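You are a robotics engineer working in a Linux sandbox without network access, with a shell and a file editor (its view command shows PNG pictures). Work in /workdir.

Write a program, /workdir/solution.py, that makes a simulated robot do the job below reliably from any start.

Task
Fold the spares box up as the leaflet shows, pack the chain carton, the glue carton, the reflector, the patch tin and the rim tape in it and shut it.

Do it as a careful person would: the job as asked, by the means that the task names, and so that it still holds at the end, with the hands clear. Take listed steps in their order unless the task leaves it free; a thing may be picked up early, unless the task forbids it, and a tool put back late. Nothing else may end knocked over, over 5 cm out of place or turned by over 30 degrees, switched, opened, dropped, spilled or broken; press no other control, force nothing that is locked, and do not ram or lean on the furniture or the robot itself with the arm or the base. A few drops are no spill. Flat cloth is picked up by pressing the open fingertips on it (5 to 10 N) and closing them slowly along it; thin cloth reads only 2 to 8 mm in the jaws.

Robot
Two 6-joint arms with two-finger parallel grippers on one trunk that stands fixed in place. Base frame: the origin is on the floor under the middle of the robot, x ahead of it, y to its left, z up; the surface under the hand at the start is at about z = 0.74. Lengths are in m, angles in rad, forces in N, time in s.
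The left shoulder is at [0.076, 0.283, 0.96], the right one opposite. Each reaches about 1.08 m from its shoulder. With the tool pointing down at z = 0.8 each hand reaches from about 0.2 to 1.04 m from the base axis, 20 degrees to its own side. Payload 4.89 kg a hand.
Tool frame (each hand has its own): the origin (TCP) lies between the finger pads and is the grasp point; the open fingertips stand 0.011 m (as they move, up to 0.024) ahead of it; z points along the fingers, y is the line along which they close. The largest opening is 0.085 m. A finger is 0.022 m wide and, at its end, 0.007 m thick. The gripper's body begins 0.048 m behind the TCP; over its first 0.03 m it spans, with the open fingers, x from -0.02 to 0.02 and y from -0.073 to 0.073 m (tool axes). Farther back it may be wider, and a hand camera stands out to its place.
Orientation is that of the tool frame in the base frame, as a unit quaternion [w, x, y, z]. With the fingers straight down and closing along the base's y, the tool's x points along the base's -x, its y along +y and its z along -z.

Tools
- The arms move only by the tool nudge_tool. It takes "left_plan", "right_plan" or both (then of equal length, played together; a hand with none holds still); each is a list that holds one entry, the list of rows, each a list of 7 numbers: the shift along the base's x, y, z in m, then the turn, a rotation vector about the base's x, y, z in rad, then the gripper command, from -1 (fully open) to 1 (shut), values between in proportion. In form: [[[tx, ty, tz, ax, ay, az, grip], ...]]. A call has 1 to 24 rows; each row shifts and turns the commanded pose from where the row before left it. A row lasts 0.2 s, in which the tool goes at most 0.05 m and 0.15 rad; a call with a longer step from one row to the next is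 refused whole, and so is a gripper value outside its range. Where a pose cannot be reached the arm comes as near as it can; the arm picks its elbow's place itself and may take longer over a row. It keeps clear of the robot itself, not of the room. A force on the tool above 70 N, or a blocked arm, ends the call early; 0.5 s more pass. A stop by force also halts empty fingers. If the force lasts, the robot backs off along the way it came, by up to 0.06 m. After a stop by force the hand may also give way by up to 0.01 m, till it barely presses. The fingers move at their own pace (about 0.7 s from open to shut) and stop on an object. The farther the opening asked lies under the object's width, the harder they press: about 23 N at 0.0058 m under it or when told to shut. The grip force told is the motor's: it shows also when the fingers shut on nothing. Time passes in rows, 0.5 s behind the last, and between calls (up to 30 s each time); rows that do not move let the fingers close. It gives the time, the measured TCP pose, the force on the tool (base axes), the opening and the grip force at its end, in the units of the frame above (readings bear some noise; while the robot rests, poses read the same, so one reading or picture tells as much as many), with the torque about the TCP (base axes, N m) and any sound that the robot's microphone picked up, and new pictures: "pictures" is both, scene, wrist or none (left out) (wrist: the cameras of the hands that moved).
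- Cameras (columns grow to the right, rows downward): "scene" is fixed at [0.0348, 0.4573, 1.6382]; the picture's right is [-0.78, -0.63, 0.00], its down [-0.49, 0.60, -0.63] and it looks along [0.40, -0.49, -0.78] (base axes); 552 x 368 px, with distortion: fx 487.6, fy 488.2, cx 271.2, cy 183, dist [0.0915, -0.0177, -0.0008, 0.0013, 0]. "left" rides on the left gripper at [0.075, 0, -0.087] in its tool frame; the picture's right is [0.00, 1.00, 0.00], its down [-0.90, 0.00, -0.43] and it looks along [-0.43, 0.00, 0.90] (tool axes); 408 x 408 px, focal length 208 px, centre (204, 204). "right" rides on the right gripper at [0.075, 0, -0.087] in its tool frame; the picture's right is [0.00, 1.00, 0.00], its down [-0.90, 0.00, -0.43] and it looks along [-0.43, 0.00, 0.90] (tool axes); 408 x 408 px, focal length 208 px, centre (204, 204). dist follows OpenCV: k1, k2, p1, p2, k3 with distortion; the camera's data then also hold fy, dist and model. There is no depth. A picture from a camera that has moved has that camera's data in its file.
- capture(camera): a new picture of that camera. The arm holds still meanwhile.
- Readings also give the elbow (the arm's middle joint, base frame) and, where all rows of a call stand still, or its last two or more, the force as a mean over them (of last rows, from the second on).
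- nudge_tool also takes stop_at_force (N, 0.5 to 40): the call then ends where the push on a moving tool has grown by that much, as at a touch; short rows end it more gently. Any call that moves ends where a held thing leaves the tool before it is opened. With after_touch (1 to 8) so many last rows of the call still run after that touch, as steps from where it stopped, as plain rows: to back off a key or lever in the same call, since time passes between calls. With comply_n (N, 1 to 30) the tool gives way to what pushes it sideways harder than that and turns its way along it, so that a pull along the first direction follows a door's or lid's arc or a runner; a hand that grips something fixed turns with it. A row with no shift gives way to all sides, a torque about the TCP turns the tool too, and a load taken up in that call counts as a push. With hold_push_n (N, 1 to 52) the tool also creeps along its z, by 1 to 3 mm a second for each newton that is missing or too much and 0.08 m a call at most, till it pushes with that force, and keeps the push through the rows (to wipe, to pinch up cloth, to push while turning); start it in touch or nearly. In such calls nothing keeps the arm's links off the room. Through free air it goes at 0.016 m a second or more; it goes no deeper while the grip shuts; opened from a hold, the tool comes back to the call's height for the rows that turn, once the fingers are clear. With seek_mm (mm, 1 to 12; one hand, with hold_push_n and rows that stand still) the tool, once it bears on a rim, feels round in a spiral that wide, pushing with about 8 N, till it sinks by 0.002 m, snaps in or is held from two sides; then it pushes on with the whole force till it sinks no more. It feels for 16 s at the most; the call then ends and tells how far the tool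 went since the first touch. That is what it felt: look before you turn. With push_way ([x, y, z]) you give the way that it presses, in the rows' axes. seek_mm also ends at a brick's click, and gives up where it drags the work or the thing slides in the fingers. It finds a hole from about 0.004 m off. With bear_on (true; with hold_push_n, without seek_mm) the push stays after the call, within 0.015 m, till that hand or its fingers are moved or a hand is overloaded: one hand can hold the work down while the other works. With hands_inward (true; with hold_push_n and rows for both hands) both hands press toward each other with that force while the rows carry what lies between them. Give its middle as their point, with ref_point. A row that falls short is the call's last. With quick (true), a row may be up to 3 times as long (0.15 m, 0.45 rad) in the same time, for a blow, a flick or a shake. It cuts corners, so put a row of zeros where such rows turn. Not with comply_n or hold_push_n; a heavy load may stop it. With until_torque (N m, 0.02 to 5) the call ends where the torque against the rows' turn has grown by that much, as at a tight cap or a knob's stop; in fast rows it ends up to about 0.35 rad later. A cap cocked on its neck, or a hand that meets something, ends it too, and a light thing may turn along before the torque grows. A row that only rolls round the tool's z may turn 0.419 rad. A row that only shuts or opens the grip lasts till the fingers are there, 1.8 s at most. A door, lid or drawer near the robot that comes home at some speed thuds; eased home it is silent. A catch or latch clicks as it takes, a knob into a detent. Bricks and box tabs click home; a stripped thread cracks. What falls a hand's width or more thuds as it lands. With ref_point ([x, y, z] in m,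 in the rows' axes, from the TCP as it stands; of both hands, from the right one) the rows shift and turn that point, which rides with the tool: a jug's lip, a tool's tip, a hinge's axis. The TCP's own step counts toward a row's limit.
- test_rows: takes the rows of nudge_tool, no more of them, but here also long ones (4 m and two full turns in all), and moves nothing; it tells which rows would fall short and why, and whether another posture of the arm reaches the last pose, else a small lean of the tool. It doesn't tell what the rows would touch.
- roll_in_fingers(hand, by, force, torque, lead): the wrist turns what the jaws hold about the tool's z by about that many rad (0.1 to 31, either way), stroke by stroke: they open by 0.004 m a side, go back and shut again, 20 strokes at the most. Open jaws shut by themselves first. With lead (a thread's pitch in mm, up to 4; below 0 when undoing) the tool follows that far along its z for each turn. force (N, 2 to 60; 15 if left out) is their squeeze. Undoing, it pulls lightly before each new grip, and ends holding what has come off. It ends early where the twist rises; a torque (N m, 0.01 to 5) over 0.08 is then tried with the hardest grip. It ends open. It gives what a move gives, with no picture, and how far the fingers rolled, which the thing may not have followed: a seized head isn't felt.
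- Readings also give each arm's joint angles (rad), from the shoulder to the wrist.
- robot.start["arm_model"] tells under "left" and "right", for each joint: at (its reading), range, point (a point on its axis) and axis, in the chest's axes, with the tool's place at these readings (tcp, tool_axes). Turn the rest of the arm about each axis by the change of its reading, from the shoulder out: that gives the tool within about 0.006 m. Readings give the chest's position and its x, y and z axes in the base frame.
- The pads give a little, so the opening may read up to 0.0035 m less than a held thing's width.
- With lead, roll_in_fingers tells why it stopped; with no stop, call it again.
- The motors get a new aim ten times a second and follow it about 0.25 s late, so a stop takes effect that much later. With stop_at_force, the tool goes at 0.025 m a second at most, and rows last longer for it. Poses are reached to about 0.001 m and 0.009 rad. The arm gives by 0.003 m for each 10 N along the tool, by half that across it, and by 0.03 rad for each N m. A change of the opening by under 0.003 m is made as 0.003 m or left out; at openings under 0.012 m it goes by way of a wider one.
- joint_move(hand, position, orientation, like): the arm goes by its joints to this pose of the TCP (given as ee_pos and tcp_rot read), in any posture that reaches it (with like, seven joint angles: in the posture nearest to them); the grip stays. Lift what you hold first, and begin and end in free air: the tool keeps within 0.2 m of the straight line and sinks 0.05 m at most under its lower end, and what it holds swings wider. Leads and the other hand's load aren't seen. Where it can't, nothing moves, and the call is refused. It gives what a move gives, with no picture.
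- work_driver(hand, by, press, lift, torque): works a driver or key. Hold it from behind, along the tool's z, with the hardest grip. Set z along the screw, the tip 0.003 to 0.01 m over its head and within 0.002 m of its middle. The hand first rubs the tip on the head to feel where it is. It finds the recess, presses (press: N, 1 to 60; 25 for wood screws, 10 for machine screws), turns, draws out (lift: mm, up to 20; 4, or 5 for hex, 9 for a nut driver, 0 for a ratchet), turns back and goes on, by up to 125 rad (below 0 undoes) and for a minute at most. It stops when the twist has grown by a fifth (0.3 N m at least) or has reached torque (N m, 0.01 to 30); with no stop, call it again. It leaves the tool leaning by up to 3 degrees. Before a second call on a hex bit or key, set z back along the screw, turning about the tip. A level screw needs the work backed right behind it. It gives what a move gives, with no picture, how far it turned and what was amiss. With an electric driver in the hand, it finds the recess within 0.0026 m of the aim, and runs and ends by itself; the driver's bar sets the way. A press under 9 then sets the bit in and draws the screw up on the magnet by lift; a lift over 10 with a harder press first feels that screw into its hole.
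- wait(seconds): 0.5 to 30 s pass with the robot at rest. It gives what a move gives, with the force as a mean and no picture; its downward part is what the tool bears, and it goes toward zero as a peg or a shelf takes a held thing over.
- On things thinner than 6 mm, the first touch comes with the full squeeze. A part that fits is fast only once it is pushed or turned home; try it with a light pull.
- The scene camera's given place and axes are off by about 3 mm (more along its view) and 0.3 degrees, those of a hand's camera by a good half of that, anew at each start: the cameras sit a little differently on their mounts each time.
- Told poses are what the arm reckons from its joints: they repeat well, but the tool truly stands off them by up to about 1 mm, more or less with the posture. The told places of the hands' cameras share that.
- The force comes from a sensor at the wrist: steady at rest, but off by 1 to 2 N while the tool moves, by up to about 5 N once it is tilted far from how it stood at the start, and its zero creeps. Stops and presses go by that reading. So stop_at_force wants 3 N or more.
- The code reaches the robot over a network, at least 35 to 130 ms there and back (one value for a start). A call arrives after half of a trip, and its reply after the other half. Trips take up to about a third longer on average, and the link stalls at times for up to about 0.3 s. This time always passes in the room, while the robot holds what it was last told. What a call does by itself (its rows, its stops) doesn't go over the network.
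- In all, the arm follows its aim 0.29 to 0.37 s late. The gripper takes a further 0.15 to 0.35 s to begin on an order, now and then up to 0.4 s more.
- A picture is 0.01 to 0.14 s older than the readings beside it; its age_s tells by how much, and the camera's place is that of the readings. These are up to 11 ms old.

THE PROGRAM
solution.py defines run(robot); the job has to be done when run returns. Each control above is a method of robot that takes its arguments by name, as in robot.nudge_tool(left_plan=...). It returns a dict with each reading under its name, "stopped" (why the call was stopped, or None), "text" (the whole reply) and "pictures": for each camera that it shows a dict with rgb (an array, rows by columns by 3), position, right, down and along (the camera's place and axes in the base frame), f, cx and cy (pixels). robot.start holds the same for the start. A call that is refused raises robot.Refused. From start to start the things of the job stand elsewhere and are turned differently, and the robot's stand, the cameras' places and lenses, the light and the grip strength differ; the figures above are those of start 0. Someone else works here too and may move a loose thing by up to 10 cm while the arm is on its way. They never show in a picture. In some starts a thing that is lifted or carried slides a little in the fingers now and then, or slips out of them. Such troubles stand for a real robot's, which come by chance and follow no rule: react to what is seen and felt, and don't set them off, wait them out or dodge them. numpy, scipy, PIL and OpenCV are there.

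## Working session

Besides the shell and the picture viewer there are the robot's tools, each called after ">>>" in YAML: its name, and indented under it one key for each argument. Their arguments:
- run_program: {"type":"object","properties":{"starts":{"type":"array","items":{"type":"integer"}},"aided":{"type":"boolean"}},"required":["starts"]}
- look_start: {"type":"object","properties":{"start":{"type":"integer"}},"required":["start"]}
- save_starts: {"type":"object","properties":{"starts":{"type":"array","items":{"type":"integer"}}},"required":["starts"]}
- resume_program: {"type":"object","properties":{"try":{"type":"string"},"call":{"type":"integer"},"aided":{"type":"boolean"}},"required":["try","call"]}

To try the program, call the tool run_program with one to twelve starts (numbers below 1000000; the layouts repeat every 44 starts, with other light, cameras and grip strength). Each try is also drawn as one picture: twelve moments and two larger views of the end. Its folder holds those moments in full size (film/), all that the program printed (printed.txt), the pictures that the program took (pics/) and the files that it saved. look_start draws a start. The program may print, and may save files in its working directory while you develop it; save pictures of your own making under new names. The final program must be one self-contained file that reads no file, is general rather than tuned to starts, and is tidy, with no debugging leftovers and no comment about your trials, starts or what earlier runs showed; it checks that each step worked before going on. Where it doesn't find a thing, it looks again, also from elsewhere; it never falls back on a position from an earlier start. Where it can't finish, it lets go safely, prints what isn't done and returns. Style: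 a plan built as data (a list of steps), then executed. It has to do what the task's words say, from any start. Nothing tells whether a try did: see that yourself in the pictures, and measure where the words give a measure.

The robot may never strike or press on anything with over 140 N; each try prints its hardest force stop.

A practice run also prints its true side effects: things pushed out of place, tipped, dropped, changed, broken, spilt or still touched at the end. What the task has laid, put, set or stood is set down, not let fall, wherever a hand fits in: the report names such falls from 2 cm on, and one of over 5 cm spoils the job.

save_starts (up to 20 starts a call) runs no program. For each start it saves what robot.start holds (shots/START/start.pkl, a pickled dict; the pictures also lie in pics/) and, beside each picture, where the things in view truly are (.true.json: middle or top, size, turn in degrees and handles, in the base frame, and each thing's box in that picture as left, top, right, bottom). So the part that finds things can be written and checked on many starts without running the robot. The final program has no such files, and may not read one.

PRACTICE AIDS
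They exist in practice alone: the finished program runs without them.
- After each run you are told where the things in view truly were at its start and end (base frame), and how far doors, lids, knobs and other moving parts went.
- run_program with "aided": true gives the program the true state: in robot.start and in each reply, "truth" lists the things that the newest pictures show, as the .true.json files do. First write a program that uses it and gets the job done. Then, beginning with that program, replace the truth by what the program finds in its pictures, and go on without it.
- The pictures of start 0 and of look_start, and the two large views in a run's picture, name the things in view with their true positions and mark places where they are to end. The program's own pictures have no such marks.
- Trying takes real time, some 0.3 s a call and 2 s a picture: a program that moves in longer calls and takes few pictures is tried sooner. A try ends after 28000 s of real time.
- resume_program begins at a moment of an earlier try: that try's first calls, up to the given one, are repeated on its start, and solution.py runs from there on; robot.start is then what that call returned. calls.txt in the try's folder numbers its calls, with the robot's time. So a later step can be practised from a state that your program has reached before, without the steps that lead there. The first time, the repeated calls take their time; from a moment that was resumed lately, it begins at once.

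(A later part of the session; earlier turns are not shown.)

```bash
cd /workdir && cat mk.sh && wc -l src/*.py && cat src/a_base.py src/b_arm.py
```

```text
cd /workdir/src; cat a_base.py b_arm.py c_model.py ${EYES:-c_eyes0.py} d_fold.py ${PACK:-e_pack0.py} f_plan.py z_dev.py $1 > ../solution.py
   99 src/a_base.py
  307 src/b_arm.py
   37 src/c_eyes0.py
   65 src/c_model.py
  410 src/d_fold.py
   26 src/e_pack0.py
  194 src/f_plan.py
   72 src/z_dev.py
 1210 total
"""Folds the spares box as its leaflet shows, packs the five spares and shuts it.

Work is laid out in the box's own frame, in mm and degrees: the origin lies on the table
under the middle of the floor, +X points to the side nearest the robot, +Y to the lid.
Card springs back, so every crease is bent well past the angle at which it has to rest.
"""
import re
from collections import namedtuple
from functools import lru_cache
from itertools import product

import cv2
import numpy as np
from scipy.spatial.distance import cdist
from scipy.spatial.transform import Rotation

TABLE = 0.74
X, Y, Z = np.eye(3)

# The blank: where its creases lie and how wide its panels are.
CARD = 3.0
SIDE, EAR, FRONT, KNEE, BACK, WING = 101.4, 88.3, -91.5, -148.0, 91.6, 96.8
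WALL, WALL_TOP, LID = 53.1, 6.7, 173.2

# Half the width of a fingertip.
FINGER = 11.0

# A pose of a hand: its fingertips, the way they point, the side of its camera, its opening.
Spot = namedtuple('Spot', 'tip along camera gap', defaults=[0])


class Failed(Exception):
    """A step did not work."""


class Slipped(Failed):
    """What a hand carried has left its fingers."""


def unit(v):
    return v / np.linalg.norm(v, axis=-1, keepdims=True)


def cos_sin(degrees):
    return np.cos(np.radians(degrees)), np.sin(np.radians(degrees))


def dot(a, b):
    return (a * b).sum(-1, keepdims=True)


def turn(vector):
    """The rotation matrix of a rotation vector in rad."""
    return Rotation.from_rotvec(vector).as_matrix()


def heading(degrees):
    return np.array([*cos_sin(degrees), 0])


def span(first, last, step):
    """Evenly spaced values from first to last, at most step apart."""
    return np.linspace(first, last, int(np.ceil(abs(last - first) / step)) + 1)


def upright(x, y, z, camera, gap=0):
    return Spot(np.array([x, y, z], float), -Z, camera, gap)


def raised(spot, z):
    return spot._replace(tip=np.array([spot.tip[0], spot.tip[1], z]))


class Frame:
    """A frame on the table top: x and y in m and yaw in rad in the base frame, mm inside."""

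    def __init__(self, x, y, yaw):
        self.place = np.array([x, y, yaw], float)
        self.origin = np.array([x, y, TABLE])
        self.axes = turn(yaw * Z)

    def to_base(self, points):
        return self.origin + np.asarray(points, float) @ self.axes.T / 1000

    def to_local(self, points):
        return (np.asarray(points, float) - self.origin) @ self.axes * 1000

    def shifted(self, x, y, degrees=0.0):
        return Frame(*self.to_base([x, y, 0])[:2], self.place[2] + np.radians(degrees))

    def toward(self, other, share):
        return Frame(*(self.place + (other.place - self.place) * share))

    def distance(self, other):
        """About how far, in mm, a point of the box lies apart in the two frames."""
        points = 100 * np.array([X, -X, Y, -Y])
        return 1000 * np.linalg.norm(self.to_base(points) - other.to_base(points), axis=1).max()


# ---------------------------------------------------------------- arms

def tip_length(gap):
    """How far, in m, the fingertips stand ahead of the TCP at an opening in mm."""
    return np.interp(gap, [0, 9, 21, 42, 64, 85], [23.7, 24.6, 25.0, 23.4, 19.3, 12.8]) / 1000


def poses_for(spots, box):
    """The TCP positions and tool axes, in the base frame, for spots in the box's frame."""
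    tip, along, camera, gap = (np.array(column, float) for column in zip(*spots))
    along = unit(along)
    camera = unit(camera - along * dot(camera, along))
    tool = box.axes @ np.stack([camera, np.cross(along, camera), along], -1)
    return box.to_base(tip) - tool[:, :, 2] * tip_length(gap)[:, None], tool


def beads(first, last, radius, count):
    """Spheres (x, y, z, radius) along a line, or along each of many lines."""
    centres = np.linspace(first, last, count, axis=-2)
    return np.concatenate([centres, np.full_like(centres[..., :1], radius)], -1)


@lru_cache
def gripper_spheres(gap):
    """The gripper and its camera as spheres in the tool frame, in m."""
    half, tip = gap / 2000, tip_length(gap)
    parts = [beads([0, 0, -0.085], [0, 0, -0.142], 0.043, 3),
             beads([-0.042, 0, -0.095], [-0.042, 0, -0.13], 0.024, 2),
             [[0.08, 0, -0.1, 0.028], [0.05, 0, -0.115, 0.015]]]
    for side in (-1, 1):
        parts += [beads([0, side * (half + 0.001), tip - 0.006],
                        [0, side * (half + 0.004), tip - 0.034], 0.011, 3),
                  beads([0, side * (half + 0.017), tip - 0.048],
                        [0, side * (0.052 + half / 4), -0.068 - half / 3], 0.018, 4)]
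    return np.vstack(parts)


def grippers(tcp, tool, gaps):
    spheres = np.array([gripper_spheres(gap) for gap in np.broadcast_to(gaps, len(tcp))])
    spheres[..., :3] = spheres[..., :3] @ tool.transpose(0, 2, 1) + tcp[:, None]
    return spheres


def clearance(these, those):
    """The least distance in mm from each of many sets of spheres to all of the others."""
    those = those.reshape(-1, 4)
    apart = cdist(these.reshape(-1, 4)[:, :3], those[:, :3]) - those[:, 3]
    return 1000 * (apart.min(1).reshape(these.shape[:-1]) - these[..., 3]).min(-1)


class Arm:
    """One arm's reach and rough shape, with the elbow up, for many poses at once."""

    def __init__(self, model, chest):
        point, axis = np.array(model['point']), np.array(model['axis'])
        self.base = point[0] + chest
        self.side = np.sign(-self.base[1])
        self.upper, self.fore = (np.linalg.norm(np.cross(point[j] - point[i], axis[1]))
                                 for i, j in ((1, 3), (3, 4)))
        self.shoulder, self.offset = np.abs((point[[1, 5]] - point[0]) @ axis[1])
        self.wrist, self.tool = np.abs(axis[5:] @ (model['tcp'] - point[5]))

    def layout(self, tcp, along):
        """The wrist's middle, the arm's plane as two level ways, and the wrist's forward way."""
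        middle = tcp - self.tool * along
        x, y, _ = (middle - self.base).T
        pan = np.arctan2(y, x) - self.side * np.arcsin(np.minimum(1, self.offset / np.hypot(x, y)))
        out = np.stack([np.cos(pan), np.sin(pan), 0 * pan], -1)
        across = np.cross(Z, out)
        return middle, out, self.side * across, unit(np.cross(along, across))

    def roll(self, tcp, tool):
        camera, along = tool[:, :, 0], tool[:, :, 2]
        back = -self.layout(tcp, along)[3]
        return np.arctan2(dot(np.cross(back, camera), along), dot(back, camera))

    def rolls_freely(self, tcp, tool):
        """Whether the wrist can go from each pose to the next without passing its stop."""
        return (np.abs(np.diff(self.roll(tcp, tool), axis=0)) < np.pi).all()

    def rolled(self, tcp, along, roll):
        back = -self.layout(tcp, along)[3]
        camera = np.cos(roll) * back + np.sin(roll) * np.cross(along, back)
        return np.stack([camera, np.cross(along, camera), along], -1)

    def shape(self, tcp, tool, gaps):
        """The arm as spheres at each pose, and by about how many mm each is within reach."""
        along = tool[:, :, 2]
        middle, out, inward, forward = self.layout(tcp, along)
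        knuckle = middle - self.wrist * forward
        r, h = dot(knuckle - self.base, out), dot(knuckle - self.base, Z)
        reach = np.hypot(r, h)
        rise = np.arctan2(h, r) + np.arccos(np.clip(
            (reach ** 2 + self.upper ** 2 - self.fore ** 2) / (2 * reach * self.upper), -1, 1))
        base = self.base + 0 * tcp
        elbow = base + self.upper * (np.cos(rise) * out + np.sin(rise) * Z)
        wrist, shoulder = knuckle - self.offset * inward, self.shoulder * inward
        spheres = np.concatenate([
            beads(base - 0.15 * Z, base, 0.065, 3), beads(base, base + shoulder, 0.065, 3),
            beads(base + shoulder, elbow + shoulder, 0.058, 8),
            beads(elbow + shoulder, elbow, 0.06, 3), beads(elbow, wrist, 0.043, 9),
            beads(wrist - 0.015 * inward, knuckle, 0.043, 4),
            beads(knuckle - 0.02 * forward, middle, 0.043, 4),
            beads(middle - 0.02 * along, middle + 0.1 * along, 0.043, 4),
            grippers(tcp, tool, gaps)], 1)
        ease = np.c_[1000 * (self.upper + self.fore - 0.008 - reach), 1000 * (r - 0.06),
                     1000 * (reach - 0.13), 150 * (2.98 - np.abs(self.roll(tcp, tool)))]
        return spheres, ease.min(1)


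class Room:
    """What stands round the box: the robot's slab, the leaflet and the board of spares."""

    def __init__(self):
        self.leaflet = self.board = None

    def clearance(self, spheres):
        """The least distance in mm from each set of spheres to these things."""
        centre, radius = spheres[..., :3], 1000 * spheres[..., 3]
        apart = 1000 * np.hypot(np.maximum(centre[..., 0] - 0.162, 0),
                                np.maximum(centre[..., 2] - 0.8, 0))
        if self.leaflet:
            u, v, z = np.moveaxis(self.leaflet.to_local(centre), -1, 0)
            apart = np.minimum(apart, np.max(
                [np.abs(u) - 215, 0.36 * z - 0.93 * v, z - 268, v - 200], 0))
        if self.board:
            u, v, z = np.moveaxis(self.board.to_local(centre), -1, 0)
            apart = np.minimum(apart, np.max([np.abs(u) - 80, np.abs(v) - 145, z - 33], 0))
        return (apart - radius).min(-1)


class Hand:
    """Moves one hand through spots of the box's frame."""
    APART = 12

    def __init__(self, rig, name):
        self.rig, self.name, self.other = rig, name, None
        self.arm = Arm(rig.reading['arm_model'][name], np.array(rig.reading['chest position']))
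        self.gap = min(85, round(self.opening()))
        self.aim = self.pose()
        self.mount = np.zeros(6)
        self.pin = self.unloaded = self.carrying = None
        self.home = np.array([0.33, -0.58 if name == 'right' else 0.42, 1.09]), turn(np.pi * Y)
        self.parked = self.arm.shape(self.home[0][None], self.home[1][None], 85)[0]

    def read(self, what):
        return np.array(self.rig.reading[f'{self.name}_{what}'], float)

    def pose(self):
        w, x, y, z = self.read('tcp_rot')
        return self.read('ee_pos'), Rotation.from_quat([x, y, z, w]).as_matrix()

    def opening(self):
        return 1000 * float(self.read('finger_gap'))

    def force(self):
        return self.read('wrist_force') @ self.rig.box.axes

    def tip(self):
        tcp, tool = self.pose()
        return self.rig.box.to_local(tcp + tool[:, 2] * tip_length(self.gap))

    def spheres(self):
        tcp, tool = self.pose()
        return self.arm.shape(tcp[None], tool[None], self.gap)[0]

    def fits(self, spots, box):
        """The arm's spheres at these spots, and its mm to spare while the other is parked."""
        spheres, ease = self.arm.shape(*poses_for(spots, box), [spot.gap for spot in spots])
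        return spheres, np.min([ease, self.rig.room.clearance(spheres[:, 3:]) - 3,
                                clearance(spheres, self.other.parked) - self.APART], 0)

    def play(self, rows, **options):
        plan = [[[*map(float, row), 1 - 2 * self.gap / 85] for row in rows]]
        return self.rig.call('nudge_tool', **{f'{self.name}_plan': plan}, **options)

    def follow(self, tcps, tools, step=40, guard=None):
        """Go through poses, step mm a row. With a guard in N, say whether a touch ended it."""
        rows, goals = [], []
        for goal, (tcp, tool) in enumerate(zip(tcps, tools)):
            shift, twist = tcp - self.aim[0], Rotation.from_matrix(tool @ self.aim[1].T).as_rotvec()
            count = int(max(1000 * np.linalg.norm(shift) / step, np.linalg.norm(twist) / 0.14)) + 1
            rows += [np.r_[shift, twist] / count] * count
            goals += [goal] * count
            self.aim = tcp, tool
        options = {'stop_at_force': guard} if guard else {}
        for first in range(0, len(rows), 24):
            reply = self.play(rows[first:first + 24], **options)
            stopped = reply['stopped'] or ('out of reach' if 'out of reach' in reply['text'] else '')
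            if not stopped:
                continue
            self.aim = self.pose()
            let_go = re.search(r'row (\d+).*left the tool', stopped)
            if let_go and self.carrying:
                raise Slipped(f'the {self.carrying} slipped out of the fingers')
            if let_go:
                goal = goals[first + int(let_go[1]) - 1]
                return self.follow(tcps[goal:], tools[goal:], step, guard)
            if guard and reply['stopped']:
                return True
            raise Failed(f'the {self.name} hand was stopped: {stopped}')
        return False

    def move(self, *spots, step=40, guard=None):
        self.gap = spots[-1].gap
        return self.follow(*poses_for(spots, self.rig.box), step, guard)

    def grip(self, gap):
        """Set the opening where the hand stands and return the opening that it reads."""
        self.gap = gap
        self.play(np.zeros((1, 6)))
        self.rig.wait(0.5)
        return self.opening()

    def rise(self, height=None):
        """Go straight up until the fingertips are over the box, or at least that high."""
        self.aim, self.pin = self.pose(), None
        tcp, tool = self.aim
        rise = ((height or self.rig.headroom) - self.tip()[2]) / 1000
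        if rise > 0.002:
            self.follow(tcp + np.minimum(rise, [0.004, 0.01, rise])[:, None] * Z, [tool] * 3)

    def cross(self, tcp, tool):
        """Go to a pose on a way that is clear of the other arm and the room."""
        first, facing = self.pose()
        ends = np.array([first, tcp])
        rolls = self.arm.roll(ends, np.array([facing, tool]))
        count = int(max(np.ptp(rolls) / 0.12, np.linalg.norm(tcp - first) / 0.035)) + 6
        t = np.linspace(0, 1, count)[:, None]
        along = unit(facing[:, 2] * (1 - t) + tool[:, 2] * t)
        line = first + (tcp - first) * t + abs(tcp[2] - first[2]) * t * (1 - t) * Z
        aside = -self.arm.side * Y
        for x, y, z in sorted(product((0, 0.08, -0.08, 0.16), (0, 0.08, 0.16, 0.28), (0, 0.1, 0.2)),
                              key=np.linalg.norm):
            tcps = line + (x * X + y * aside + z * Z) * np.sin(np.pi * t)
            tools = self.arm.rolled(tcps, along, rolls[0] * (1 - t) + rolls[1] * t)
            spheres, ease = self.arm.shape(tcps, tools, self.gap)
            spare = np.min([ease, self.rig.room.clearance(spheres[:, 3:]) - 10,
                            clearance(spheres, self.other.spheres()) - self.APART - 6], 0)
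            if spare.min() > min(0, spare[0], spare[-1]) - 2:
                self.follow(tcps[1:], tools[1:])
                self.aim = self.pose()
                return
        raise Failed(f'the {self.name} hand finds no free way')

    def travel(self, spot, height=None):
        """Go up, across and down to a spot in free air."""
        height = height or self.rig.headroom
        self.rise(height)
        self.gap = spot.gap
        tcps, tools = poses_for([raised(spot, max(height, spot.tip[2]))], self.rig.box)
        self.cross(tcps[0], tools[0])
        self.move(spot)
        self.aim = self.pose()

    def park(self):
        """Go out of the other arm's way."""
        if np.linalg.norm(self.pose()[0] - self.home[0]) > 0.01:
            self.rise()
            self.cross(*self.home)

    def touch(self, spot, guard=4, step=1):
        """Feel down to a spot; return the fingertips' height at a touch, else None."""
        return self.tip()[2] if self.move(spot, step=step, guard=guard) else None

    def bear(self, push=0 * Z):
        """Press down and stay so, pushing sideways by as many N as asked."""
        excess = (self.force() - self.unloaded + push) * [1, 1, 0]
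        self.play([np.r_[self.rig.box.axes @ excess / 3200, 0, 0, 0]] + [np.zeros(6)] * 4,
                  hold_push_n=35, bear_on=True, push_way=[0, 0, -1])
        self.aim = self.pose()


class Rig:
    """The robot with its newest readings, and what is known about the box and the room."""

    def __init__(self, robot):
        self.robot, self.reading, self.clicks = robot, robot.start, 0
        self.box = self.first_box = Frame(0.45, -0.1, np.pi)
        self.room, self.folds, self.headroom = Room(), {}, 110
        self.hands = self.left, self.right = Hand(self, 'left'), Hand(self, 'right')
        self.left.other, self.right.other = self.right, self.left

    def call(self, control, **arguments):
        try:
            reply = getattr(self.robot, control)(**arguments)
        except self.robot.Refused as refusal:
            raise Failed(f'{control} was refused: {refusal}') from refusal
        if 'left_ee_pos' in reply:
            self.reading = reply
        self.clicks += sum(line.count('click') for line in reply['text'].splitlines()
                           if line.startswith('heard'))
        return reply

    def wait(self, seconds):
        self.call('wait', seconds=seconds)

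    def park(self):
        """Park both hands, the one that holds the box last unless it hems the other in."""
        first, last = sorted(self.hands, key=lambda hand: hand.pin is not None)
        try:
            first.park()
        except Failed:
            last.park()
            first.park()
        last.park()
```

```bash
cd /workdir && cat src/c_model.py src/c_eyes0.py src/e_pack0.py src/z_dev.py
```

```text
# ---------------------------------------------------------------- the blank's shape

def both_halves(*points):
    """A panel's outline from the points of one half, as (along its crease, out from it)."""
    return [*points, *((-u, v) for u, v in reversed(points))]


def panels(folds):
    """Each panel's name and outline in the box's frame, with the creases at these angles."""
    found = {}

    def add(name, origin, along, out, up, outline):
        c, s = cos_sin(folds.get(name, 0))
        out, up = c * out + s * up, c * up - s * out
        found[name] = Panel(origin + np.array(outline) @ [along, out], up)
        return origin, out, up

    middle = CARD / 2 * Z
    add('floor', middle + FRONT * Y, X, Y, Z, both_halves((SIDE, 0), (SIDE, BACK - FRONT)))
    for side, sx in (('near', X), ('far', -X)):
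        origin, out, up = add(f'{side} side', middle + SIDE * sx, Y, sx, Z,
                              both_halves((EAR, 0), (EAR, 53.5)))
        for end, sy in (('back', Y), ('front', -Y)):
            add(f'{side} {end} ear', origin + EAR * sy, out, sy, up,
                [(3.6, 0), (52, 0), (52, 48), (42, 58.6), (3.6, 58.6)])
    origin, out, up = add('front wall', middle + FRONT * Y, X, -Y, Z,
                          both_halves((103, 0), (103, WALL)))
    origin, out, up = add('wall top', origin + WALL * out, X, out, up,
                          both_halves((99, 0), (99, WALL_TOP)))
    add('inner wall', origin + WALL_TOP * out, X, out, up,
        both_halves((99, 0), (96, 52), (73, 52), (73, 55), (39, 55), (39, 52)))
    origin, out, up = add('back wall', middle + BACK * Y, X, Y, Z,
                          both_halves((102, 0), (102, WALL)))
    origin, out, up = add('lid', origin + WALL * out, X, out, up, both_halves((98, 0), (98, LID)))
    add('flap', origin + LID * out, X, out, up, both_halves((92, 0), (80.5, 44.8)))
    for side, sx in (('near', X), ('far', -X)):
        add(f'{side} wing', origin + WING * sx, out, sx, up,
            [(6, 0), (10.3, 15), (23.3, 28), (40.3, 38), (55.3, 46), (148.3, 46), (166.3, 0)])
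    return found


Panel = namedtuple('Panel', 'corners normal')


def footprint(folds):
    """Points along the edges of all panels."""
    return np.vstack([np.linspace(panel.corners, np.roll(panel.corners, 1, 0), 4).reshape(-1, 3)
                      for panel in panels(folds).values()])


def go_looking(rig, hand, target):
    """Bring a hand's camera over a point of the box's frame, clear of the other arm."""
    home = unit(rig.box.to_local(hand.arm.base) * [1, 1, 0] - target * [1, 1, 0])
    spots = [Spot(target + offset * heading(way) + 250 * Z, -Z, camera, 85)
             for offset in (40, 100, 170, 250) for way in range(0, 360, 30)
             for camera in (heading(way), home)]
    spheres, spare = hand.fits(spots, rig.box)
    spare = np.minimum(spare, clearance(spheres, hand.other.spheres()) - 45)
    cost = [np.linalg.norm(spot.tip - 250 * Z - target - 60 * spot.camera)
            - 30 * spot.camera @ home for spot in spots] - np.minimum(spare, 60)
    if spare.max() < 0:
        raise Failed(f'the {hand.name} hand cannot get a view')
    hand.travel(spots[np.where(spare > 0, cost, np.inf).argmin()])


# ---------------------------------------------------------------- aided stand-ins
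PIV = {'left side': (-101.4, 0), 'right side': (101.4, 0), 'back wall': (0, 91.5), 'front wall': (0, -91.5)}
def truth_of(rig, *cams):
    T = {}
    for c in cams:
        r = rig.call('capture', camera=c)
        for t in r.get('truth', []) or []: T[t['name'].replace('spares box ', '')] = t
    return T
def frame_from(T):
    b = T['spares box']; c = np.array(b['centre'][:2]); yaw = np.radians(b['yaw']); pv = dict(PIV)
    if all(abs(T.get(n, {'now': 9})['now']) < 3 for n in ('back wall', 'lid')): pv.update({'lid': (0, 144.7), 'lid flap': (0, 317.9), 'left lid wing': (-96.8, 231.4), 'right lid wing': (96.8, 231.4)})
    a = np.array([(0, 0)] + [pv[n] for n in pv if n in T]) / 1000; w = np.array([c] + [T[n]['pivot'][:2] for n in pv if n in T])
    z = (((w - w.mean(0)) @ [1, 1j]) * np.conj((a - a.mean(0)) @ [1, 1j])).sum() + 0.003 * np.exp(1j * yaw); y = np.angle(z) % (2 * np.pi)
    return Frame(*(w.mean(0) - turn(y * Z)[:2, :2] @ a.mean(0)), y)
def look(rig, hand, stay=False):
    if not stay: go_looking(rig, hand, (120 if 'back wall' in rig.folds and 'lid' not in rig.folds else 50) * Y)
    T = truth_of(rig, hand.name); keep(rig, hand, T)
    if 'spares box' not in T: T.update(truth_of(rig, 'scene', hand.other.name))
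    if 'spares box' in T: rig.box = frame_from(T)
    log('  look', hand.name[0], rig.box.place.round(3), angles(T))
    return rig.box
def room_from(rig, T):
    t = T['box leaflet']; a = np.radians(t['yaw']); f = Frame(*t['centre'][:2], a)
    if f.to_local(rig.box.origin)[1] > 0: f = Frame(*t['centre'][:2], a + np.pi)
    rig.room.leaflet = f.shifted(0, -96.5)
    t = T['spares board']; rig.room.board = Frame(*t['centre'][:2], np.radians(t['yaw']))
def survey(rig):
    A = {t['name'].replace('spares box ', ''): t for t in rig.reading['truth']}
    rig.box = rig.first_box = frame_from(A)
    rig.park(); T = truth_of(rig, 'scene'); A.update(T); keep(rig, None, T)
    for hand, targets in ((rig.right, (80 * Y, -130 * X)), (rig.left, (-300 * Y, -50 * Y))):
        for target in targets:
            go_looking(rig, hand, target); T = truth_of(rig, hand.name); A.update(T); keep(rig, hand, T)
        hand.park()
    room_from(rig, A)


Spare = namedtuple('Spare', 'name size place camera')
SPARES = [Spare('glue carton', (86, 26, 20), (-43, 7), X), Spare('reflector', (64, 36, 18), (-42, -42), -Y),
          Spare('rim tape', (50, 50, 17), (-38, 52), -Y), Spare('chain carton', (90, 46, 22), (40, -28), -Y),
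          Spare('patch tin', (52, 52, 19), (38, 51), -Y)]
class Pack(Step):
    def __init__(self, spare): self.spare, self.title, self.number = spare, f'pack the {spare.name}', 7.5 + SPARES.index(spare) / 100
    def ways(self): return [(self.spare.camera,), (-self.spare.camera,)]
    def spots(self, camera): return [upright(*self.spare.place, z, camera, self.spare.size[1]) for z in (7, 160)]
    def suits(self, rig, hand):
        spots = [upright(x, y, 60, unit(rig.room.board.to_local(hand.arm.base) * [1, 1, 0])) for x in (-50, 50) for y in (-110, 110)]
        return hand.arm.shape(*poses_for(spots, rig.room.board), 0)[1].min() > 0
    def do(self, rig, hand, camera):
        spare = self.spare; w = spare.size[1]
        go_looking(rig, hand, rig.box.to_local(rig.room.board.origin)); T = truth_of(rig, hand.name); keep(rig, hand, T)
        t = T[spare.name]; c = rig.box.to_local(t['centre']); x = heading(t['yaw']) @ rig.box.axes
        if x @ (rig.box.to_local(hand.arm.base) - c) < 0: x = -x
        hand.travel(upright(c[0], c[1], 90, x, w + 18)); T = truth_of(rig, hand.name); keep(rig, hand, T)
        c = rig.box.to_local(T[spare.name]['centre'])
        hand.move(upright(c[0], c[1], 14, x, w + 18)); g = hand.grip(w - 7)
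        hand.travel(upright(*spare.place, 110, camera, w - 7), height=110); T = truth_of(rig, hand.name); keep(rig, hand, T)
        if 'spares box' in T: rig.box = frame_from(T)
        hand.move(upright(*spare.place, 16, camera, w - 7)); z = hand.touch(upright(*spare.place, 3, camera, w - 7), step=2)
        log('  set', spare.name, round(g, 1), round(hand.opening(), 1), z and round(z, 1))
        hand.grip(w + 7); hand.rise(110)




# ================================================================ dev overlay
import json, pickle, traceback
_LOG = open('log.txt', 'w'); _KEPT = []
np.set_printoptions(precision=4, suppress=True, linewidth=200)
def log(*a): _LOG.write(' '.join(str(x) for x in a) + '\n'); _LOG.flush()
_seen = {}
def angles(T):
    out = []
    for n, t in T.items():
        if 'now' in t:
            k = ''.join(w[0] for w in n.split())
            if abs(t['now'] - _seen.get(k, 0)) > 1.5: out.append(f"{k}={t['now']:.0f}"); _seen[k] = t['now']
    return ' '.join(out)
def keep(rig, hand, T):
    name = hand.name if hand else 'scene'; pic = _pics[name]
    _KEPT.append(dict(step=_step[0], hand=name, pic=pic, T=T, folds=dict(rig.folds), reading={k: v for k, v in rig.reading.items() if k not in ('pictures', 'truth')}))
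def note(rig, tag, *hands):
    T = truth_of(rig, *[h.name for h in hands]); log('  ', tag, 'F', hands[0].force().round(0), angles(T))
    for h in hands: keep(rig, h, T)
_pics = {}; _step = ['']; _calls = [0]
_call = Rig.call
def _logged(self, control, **a):
    r = _call(self, control, **a); _calls[0] += 1
    if control == 'capture': _pics.update(r['pictures'])
    for l in r['text'].splitlines():
        if l.startswith('heard') or 'out of reach' in l: log('   !', l[:200])
    if r['stopped'] and 'stop_at_force' not in a: log('   ! stop', r['stopped'][:150])
    return r
Rig.call = _logged
_slide = slide
def slide(rig, box, hand, grip):
    log('  slide', hand.name[0], rig.box.to_local(box.origin).round(0)[:2], round(np.degrees(box.place[2] - rig.box.place[2]))); _slide(rig, box, hand, grip)
def brief(setup):
    p = setup.pin
    return f'{setup.hand.name[0]} sp{setup.spare:.0f}' + (f' pin{p.tip[:2].astype(int)}/{np.degrees(np.arctan2(-p.along[1], -p.along[0])):.0f}' if p else '')
_STATES = []
def snap(rig, todo, tag):
    fr = lambda f: f and f.place.tolist()
    _STATES.append(dict(tag=tag, call=_calls[0], todo=[s.title for s in todo], box=fr(rig.box), first=fr(rig.first_box), leaflet=fr(rig.room.leaflet), board=fr(rig.room.board),
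        folds={k: float(v) for k, v in rig.folds.items()}, headroom=rig.headroom, model=_MODEL[0], extra=getattr(rig, 'extra', None),
        hands=[dict(gap=h.gap, pin=h.pin and [np.asarray(v).tolist() for v in h.pin], unloaded=None if h.unloaded is None else h.unloaded.tolist(), mount=h.mount.tolist()) for h in rig.hands]))
def restore(rig, S):
    _calls[0] = S['call']; rig.box, rig.first_box, rig.room.leaflet, rig.room.board = (S[k] and Frame(*S[k]) for k in ('box', 'first', 'leaflet', 'board'))
    rig.folds, rig.headroom = S['folds'], S['headroom']
    for h, d in zip(rig.hands, S['hands']):
        h.gap, h.mount = d['gap'], np.array(d['mount']); h.unloaded = d['unloaded'] and np.array(d['unloaded'])
        h.pin = d['pin'] and Spot(*map(np.array, d['pin'][:3]), d['pin'][3])
    return [s for s in PLAN if s.title in S['todo']]
_MODEL = [None]
def run(robot):
    if 'STATE' in globals(): robot.start.setdefault('arm_model', STATE['model'])
    _MODEL[0] = json.loads(json.dumps(robot.start['arm_model'], default=lambda a: np.asarray(a).tolist()))
    rig = Rig(robot); todo = list(PLAN)
    try:
        if 'STATE' in globals(): todo = restore(rig, STATE)
        else: survey(rig)
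        if 'resume' in globals(): todo = resume(rig, todo)
        while todo and todo[0].number <= globals().get('LAST', 99):
            _step[0] = todo[0].title; c0 = _calls[0]; snap(rig, todo, 'pre ' + todo[0].title)
            step, setup = prepare(rig, todo); _step[0] = step.title; snap(rig, todo, 'do ' + step.title)
            log('>', step.title.replace('fold the ', ''), brief(setup), 'calls', c0, _calls[0])
            step.do(rig, setup.hand, *setup.way); todo.remove(step)
            if not isinstance(step, Pack): note(rig, 'done', setup.hand)
        snap(rig, todo, 'end')
        log('FINISHED', 't', round(rig.reading['time']), 'calls', _calls[0], ' '.join(f'{k}={v:.0f}' for k, v in _seen.items()))
    except Failed as e: log('FAILED', e)
    except Exception: log(traceback.format_exc()[-700:])
    pickle.dump(_KEPT, open('kept.pkl', 'wb')); json.dump(_STATES, open('states.json', 'w'))
def ang(rig, tag, hand):
    T = truth_of(rig, 'scene', hand.name); log('  ', tag, hand.tip().round(0), 'F', hand.force().round(1), [round(T[n]['now']) if n in T else None for n in ('back wall', 'lid', 'lid flap', 'left lid wing', 'right lid wing')])
```

```bash
cd /workdir && cat src/d_fold.py
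```

```text
# ---------------------------------------------------------------- folding

def edge_points(*corners):
    """Points along a chain of straight card edges, as spheres without size, in mm."""
    return np.vstack([beads(a, b, 0, 12) for a, b in zip(corners, corners[1:])])


SIDES = np.vstack([edge_points([s * 45, -EAR, 53], [s * SIDE, -EAR, 53], [s * SIDE, EAR, 53],
                               [s * 45, EAR, 53]) for s in (-1, 1)])
TRAY = np.vstack([SIDES, edge_points([-SIDE, -85, 57], [SIDE, -85, 57])])


class Step:
    """One step of the plan, with the ways in which it can be done.

    One hand works while the other, if the step has pins, holds the box down at one of them.
    """
    number, title, pins, card = 0, '', (), SIDES

    @property
    def headroom(self):
        """The height at which fingertips pass over the box at this step."""
        return 110 if self.number < 7 else 160

    def ways(self):
        return [()]

    def spots(self, *way):
        """The spots that the working hand must reach, in their order."""
        raise NotImplementedError

    def helper_spots(self, *way):
        """Spots for the other hand, and where the working hand is meanwhile."""
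        return None

    def allows(self, hand, pin, *way):
        """Whether this hand may work while the other holds there; the arms must not cross."""
        return (pin[1] > FRONT) if hand.name == 'left' else (pin[1] < BACK)

    def suits(self, rig, hand):
        return True

    def do(self, rig, hand, *way):
        raise NotImplementedError


class Crease(namedtuple('Crease', 'name at out width camera')):
    """A panel, the point of its crease where a finger works, and the way it lies out."""

    def spot(self, out, z):
        """An upright finger whose inner side is so far out from the crease."""
        return Spot(np.r_[self.at, z] + self.out * (out + FINGER), -Z, self.camera)

    def at_edge(self, angle):
        """The finger's side against the panel's free edge."""
        c, s = cos_sin(angle)
        return self.spot(self.width * c + CARD / 2 * s, max(2, self.width * s - 13))

    def on_face(self, angle, out=-13):
        """The fingertip on the panel's outer face, so far out from its free edge."""
        c, s = cos_sin(angle)
        radius = self.width + out
        return self.spot(radius * c + CARD / 2 * s, radius * s + CARD / 2 * (1 - c))

    def outside(self, z):
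        return self.spot(self.width + 6, z)

    def catch(self, hand, force, lift):
        """Press a fingertip on the flat panel's cut edge; return give, height and zero force."""
        hand.travel(self.outside(14))
        table = hand.touch(self.outside(-1.5))
        if table is not None and table > 2:
            return None
        z = (0.2 if table is None else table + 0.1) + lift
        hand.move(self.outside(z))
        hand.rig.wait(0.5)
        zero, give = hand.force(), 0.0
        while give < 16:
            hand.move(self.spot(self.width - give, z), step=2)
            missing = force - (hand.force() - zero) @ self.out
            if missing < 1.2:
                return give, z, zero
            give += min(missing / 2.8, 3)
        return None

    def start(self, hand, top):
        """Lift the flat panel by the friction at its edge, so that it stays a little raised."""
        for force, lift in ((17, 0), (20, 0), (20, 0.7), (22, -0.3)):
            hand.other.bear(5 * self.out)
            caught = self.catch(hand, force, lift)
            if caught:
                give, z, zero = caught

                def arc(angle, extra=0):
                    c, s = cos_sin(angle)
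                    return self.spot((self.width + extra) * c - give, z + (self.width + extra) * s)

                slow = np.degrees(np.arange(1, 25) / self.width)
                hand.move(*map(arc, slow))
                engaged = (hand.force() - zero) @ self.out > 5
                log('   lift', round(give, 1), round(z, 1), (hand.force() - zero).round(0))
                hand.move(*map(arc, span(slow[-1], top, 2)))
                if engaged:
                    hand.move(arc(top, 8), arc(top - 15, 12), self.outside(2.5), step=10)
                    return
            look(hand.rig, hand)
        raise Failed(f'the {self.name} does not come off the table')


class FoldUp(Step):
    """Fold a panel so far over that it springs back to upright."""

    def __init__(self, number, name, points, out, width, top, seconds):
        self.number, self.title, self.name = number, f'fold the {name} up', name
        self.points, self.out, self.width = points, out, width
        self.top, self.seconds = top, seconds
        self.pins = list(product((0, -30, 30), (-45, -20, 0, 20, 45)))
        if points[0][1] > BACK:
            self.pins = list(product((0, -25, 25), (180, 205, 230, 250)))
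            self.card = np.vstack([SIDES, edge_points(
                [-WING, 170, 47], [-WING, 318, 47], [WING, 318, 47], [WING, 170, 47])])

    def ways(self):
        return [(Crease(self.name, at, self.out, self.width, sign * self.out),)
                for at in self.points for sign in (1, -1)]

    def spots(self, crease):
        return [crease.outside(0), crease.at_edge(60), crease.on_face(120),
                crease.on_face(self.top), crease.on_face(70, 25)]

    def allows(self, hand, pin, crease):
        """The push on the edge must not turn the box about the pin."""
        return abs(np.cross(np.r_[np.subtract(pin, crease.at), 0], self.out)[2]) <= 65

    def do(self, rig, hand, crease):
        crease.start(hand, 43)
        hand.move(*map(crease.at_edge, span(14, 90, 7)), step=5)
        hand.move(*map(crease.on_face, span(95, self.top, 4.5)))
        rig.wait(self.seconds)
        hand.move(*map(crease.on_face, span(self.top, 72, 8)), crease.on_face(70, 0),
                  crease.on_face(70, 25))
        rig.folds[self.name] = 90


class FoldEar(Step):
    """Swing an ear in with a leaning finger, low down so that its side wall stays up."""
    number, pins = 3, list(product((0, -30, 30), (-45, -20, 0, 20, 45, -180, 200, 260)))

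    def __init__(self, side, end):
        self.name = f'{side} {end} ear'
        self.title = f'fold the {self.name} in'
        self.corner = np.array([1 if side == 'near' else -1, 1 if end == 'back' else -1, 1])

    def ways(self):
        return [(1,), (-1,)]

    def spot(self, angle, camera, z=9.5):
        normal, along = self.corner * heading(angle), self.corner * heading(angle + 90)
        tip = self.corner * [SIDE, EAR, z] + 46 * along + (FINGER + 2) * normal
        facing = self.corner * heading(np.clip(angle, 10, 160))
        return Spot(tip, -Z - np.interp(angle, [-30, 10], [0, 0.2]) * normal, camera * facing)

    def spots(self, camera):
        return [self.spot(angle, camera) for angle in (-65, -20, 10, 40, 70, 100, 135, 165, 78)]

    def do(self, rig, hand, camera):
        hand.other.bear()
        hand.travel(self.spot(-65, camera))
        hand.move(*(self.spot(angle, camera) for angle in span(-55, 165, 6)), step=8)
        rig.wait(1.5)
        hand.move(*(self.spot(angle, camera) for angle in span(165, 80, 7)),
                  self.spot(78, camera, 30), self.spot(78, camera, 70), step=10)
        rig.folds[self.name] = 90


class CurlFront(Step):
    """Raise the front wall, with the wall top and the inner wall curled over it."""
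    number, title = 4, 'fold the front wall up'
    pins = list(product((0, -30, 30), (0, 20, 45)))
    card = np.vstack([SIDES, edge_points([-SIDE, -40, 55], [SIDE, -40, 55])])

    def ways(self):
        return [(Crease('inner wall', (x, KNEE), -Y, 55, sign * Y),)
                for x in (0, 20, -20) for sign in (-1, 1)]

    @staticmethod
    def on_inner_wall(crease, wall, bend):
        """The fingertip on the inner wall, with the front wall and the roll at these angles."""
        out, z, _ = (WALL * heading(wall) + WALL_TOP * heading(wall + bend / 2)
                     + 33 * heading(wall + bend) + CARD / 2 * heading(wall + bend - 90))
        return crease.spot(out + KNEE - FRONT, z + CARD / 2)

    def spots(self, crease):
        return [crease.outside(0), self.on_inner_wall(crease, 75, 107),
                self.on_inner_wall(crease, 22, 40)]

    def do(self, rig, hand, crease):
        crease.start(hand, 36)
        hand.move(*(crease.spot(out, z) for out, z in (
            (55, 2), (53, 6), (49, 14), (43, 22), (34, 30), (22, 36), (12, 39), (2, 41))), step=3)
        hand.move(*(self.on_inner_wall(crease, wall, 88 + wall / 4) for wall in span(6, 75, 3)),
                  step=4)
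        rig.wait(1)
        hand.move(*(self.on_inner_wall(crease, *angles)
                    for angles in ((60, 85), (45, 65), (30, 50), (22, 40))), step=8)
        rig.folds.update({'front wall': 40, 'wall top': 8, 'inner wall': 43})


class LockFront(Step):
    """Pinch the inner wall down over the ears, and press on the wall top till its tabs click."""
    number, title = 5, 'fold the wall top over and the inner wall down'
    pins, card = CurlFront.pins, CurlFront.card

    def ways(self):
        return list(product((1, -1), (Y, -Y)))

    @staticmethod
    def jaws(side, y, z, lean, gap):
        """Jaws across the wall near one of its ends, the outer finger's tip at y and z."""
        c, s = cos_sin(lean)
        return Spot(np.array([60 * side, y + gap / 2 * c, z + gap / 2 * s]), s * Y - c * Z,
                    side * X, gap)

    def on_wall(self, side, angle, lean, gap):
        c, s = cos_sin(angle)
        return self.jaws(side, FRONT - 45 * c - CARD / 2 * s, 45 * s + CARD / 2 * (1 - c), lean, gap)

    @staticmethod
    def on_top(side, camera, z):
        return Spot(np.array([-70 * side, -85, z]), 0.47 * side * X - Z, camera)

    def spots(self, side, _):
        return [self.jaws(side, -190, 56, 50, 85), self.jaws(side, -152, 24, 50, 85),
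                self.on_wall(side, 88, 60, 85), self.on_wall(side, 88, 0, 44)]

    def helper_spots(self, side, camera):
        return ([self.on_top(side, camera, z) for z in (45, 90)],
                [self.jaws(side, -93.5, 22, 0, 25)])

    def do(self, rig, hand, side, camera):
        hand.travel(self.jaws(side, -190, 56, 50, 85), height=140)
        hand.move(self.jaws(side, -152, 24, 50, 85), step=20)
        hand.move(*(self.on_wall(side, angle, 50 + (angle - 35) / 5.3, 85)
                    for angle in span(35, 88, 6)), step=8)
        for gap in (66, 46):
            hand.move(self.on_wall(side, 88, 60, gap), step=4)
        hand.move(*(self.on_wall(side, 88, lean, 44) for lean in span(50, 0, 10)))
        for gap, z in ((33, 36), (23, 27), (13, 22)):
            hand.move(self.jaws(side, -93.5, z, 0, gap), step=4)
        hand.move(self.jaws(side, -90.9, 21, 0, 5))
        rig.wait(0.5)
        note(rig, f'pinch {hand.opening():.1f}', hand, hand.other)
        if not 6 < hand.opening() < 13:
            raise Failed('the inner wall is not folded down')
        hand.other.travel(self.on_top(side, camera, 72), height=90)
        rig.clicks = 0
        for depth, gap in ((46, 13), (44, 20), (43, 25)):
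            hand.other.move(self.on_top(side, camera, depth), step=2)
            hand.grip(gap)
            note(rig, f'press {depth}', hand.other, hand)
            if rig.clicks >= 2:
                break
            hand.grip(5)
        hand.grip(25)
        hand.other.rise()
        hand.rise()
        if rig.clicks < 2:
            raise Failed('the tabs did not click into their slots')
        rig.folds.update({'front wall': 90, 'wall top': 86, 'inner wall': 93})


class RaiseBack(Step):
    """Raise the lid's end, take it by the flap and swing the back wall upright with it.

    The lid's weight pulls the wall down again until the box is shut.
    """
    number, title = 7, 'fold the back wall up'
    pins = list(product((0, -30, 30), (-20, 0, 20)))
    card = np.vstack([TRAY, edge_points([-SIDE, 80, 110], [SIDE, 80, 110], [SIDE, 70, 170],
                                        [-SIDE, 70, 170], [-SIDE, 50, 260], [SIDE, 50, 260])])

    def ways(self):
        return [(Crease('lid', (0, BACK + WALL), Y, LID + 44.8, sign * Y), camera)
                for sign in (1, -1) for camera in (X, -X)]

    @staticmethod
    def jaws(y, z, camera, gap):
        """Jaws that lean over the lid's end, the lower finger's tip at y and z."""
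        c, s = cos_sin(42)
        return Spot(np.array([0, y - gap / 2 * s, z + gap / 2 * c]), -c * Y - s * Z, camera, gap)

    @staticmethod
    def on_flap(wall, camera, gap=0):
        lid = wall + 10
        flap = lid + np.interp(wall, [0, 90], [32, 0])
        y, z, _ = WALL * heading(wall) + (LID - wall / 60) * heading(lid) + 22 * heading(flap)
        c, s = cos_sin(flap)
        return Spot(np.array([0, BACK + y, CARD / 2 + z]), -c * Y - s * Z, camera, gap)

    def spots(self, crease, camera):
        return [crease.outside(0), crease.at_edge(42), self.jaws(380, 12, camera, 60),
                *(self.on_flap(wall, camera) for wall in (0, 30, 60, 90)),
                self.jaws(380, 40, camera, 60)]

    def do(self, rig, hand, crease, camera):
        crease.start(hand, 42)
        hand.travel(self.jaws(380, 12, camera, 60))
        hand.move(self.jaws(338, 12, camera, 60), self.on_flap(0, camera, 60), step=8)
        if not 1.5 < hand.grip(0) < 6:
            raise Failed('the flap is not between the fingers')
        hand.move(*(self.on_flap(wall, camera) for wall in span(2, 90, 3)), step=15)
        rig.wait(2)
        ang(rig, 'top', hand)
        hand.move(*(self.on_flap(wall, camera) for wall in span(90, 6, 3)), step=15)
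        hand.grip(60)
        hand.move(self.jaws(390, 45, camera, 60), step=15)
        ang(rig, 'off', hand)
        rig.folds.update({'back wall': 10, 'lid': 8, 'flap': 15})
        rig.headroom = 160


class LiftLid(Step):
    """Swing the lid up by a wing and back, so that it stays high enough to get under it."""
    number, title = 8.5, 'lift the lid'

    def ways(self):
        return list(product((WING, -WING), (1, -1)))

    @staticmethod
    def on_wing(x, camera, angle, gap=0, height=22):
        y, z, _ = WALL * heading(0.85 * angle) + 90 * heading(angle) + height * heading(angle + 90)
        c, s = cos_sin(angle - 42)
        return Spot(np.array([x, BACK + y, CARD / 2 + z]), s * Y - c * Z, camera * (c * Y + s * Z), gap)

    def spots(self, *way):
        return [self.on_wing(*way, 0, 30, 70), *(self.on_wing(*way, angle) for angle in (0, 45, 88)),
                self.on_wing(*way, 22, 30, 70)]

    def do(self, rig, hand, *way):
        look(rig, hand)
        hand.travel(self.on_wing(*way, 0, 30, 70))
        hand.move(self.on_wing(*way, 0, 30), step=10)
        if not 1.5 < hand.grip(0) < 6:
            raise Failed('the wing is not between the fingers')
        ang(rig, 'grip', hand)
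        hand.move(*(self.on_wing(*way, angle) for angle in span(3, 88, 4)), step=12)
        rig.wait(2)
        ang(rig, 'top', hand)
        hand.move(*(self.on_wing(*way, angle) for angle in span(88, 22, 4)), step=12)
        hand.grip(30)
        hand.move(self.on_wing(*way, 22, 30, 70), step=15)
        ang(rig, 'off', hand)
        rig.folds.update({'back wall': 11, 'lid': 9})


class ShutLid(Step):
    """Swing the lid over with one hand while the other steers the flap in behind the front."""
    number, title = 9, 'shut the lid'

    def ways(self):
        return [(x, -1.2 * x, camera) for x in (-45, 45) for camera in (X, -X)]

    @staticmethod
    def on_lid(x, wall, lid):
        """A leaning finger on the lid's outer face, at these angles of the two creases."""
        y, z, _ = (WALL * heading(wall) + 150 * heading(wall + lid)
                   + CARD / 2 * heading(wall + lid - 90))
        c, s = cos_sin(np.interp(wall + lid, [20, 60, 90, 180], [55, 45, 35, 15]))
        return Spot(np.array([x, BACK + y + FINGER * c, CARD / 2 + z - FINGER * s]),
                    -s * Y - c * Z, -Y)

    def behind(self, x, y):
        return self.on_lid(x, 17, 0)._replace(tip=np.array([x, y, 12.0]))

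    @staticmethod
    def at_flap(x, y, camera):
        return Spot(np.array([x, y, 72.0]), 1.4 * Y - Z, camera)

    def spots(self, x, *_):
        return [self.behind(x, 350)] + [
            self.on_lid(x, *angles) for angles in ((17, 0), (55, 5), (90, 8), (90, 50), (90, 90))]

    def helper_spots(self, x, guide, camera):
        return ([self.at_flap(guide, y, camera) for y in (-125, -80)],
                [self.on_lid(x, 90, lid) for lid in (73, 80)])

    def do(self, rig, hand, x, guide, camera):
        hand.other.travel(self.at_flap(guide, -125, camera))
        look(rig, hand)
        hand.travel(self.behind(x, 350))
        hand.move(self.behind(x, 310), self.on_lid(x, 17, 0), step=8)
        ang(rig, 'under', hand)
        hand.move(*(self.on_lid(x, 0.92 * angle, 0.08 * angle) for angle in span(20, 97, 4)),
                  *(self.on_lid(x, 90, lid) for lid in span(10, 73, 4)), step=12)
        ang(rig, 'lid73', hand)
        hand.other.move(self.at_flap(guide, -100, camera))
        hand.other.move(self.at_flap(guide, -80, camera), step=4)
        ang(rig, 'guided', hand)
        hand.move(self.on_lid(x, 90, 80), step=3)
        ang(rig, 'lid80', hand)
        hand.other.move(self.at_flap(guide, -125, camera))
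        hand.move(self.on_lid(x, 90, 88), step=3)
        hand.move(self.on_lid(x, 90, 94), step=1, guard=10)
        ang(rig, 'lid92', hand)
        rig.wait(1)
        rig.folds.update({'back wall': 90, 'lid': 90})
        rig.park()
        look(rig, hand)
```

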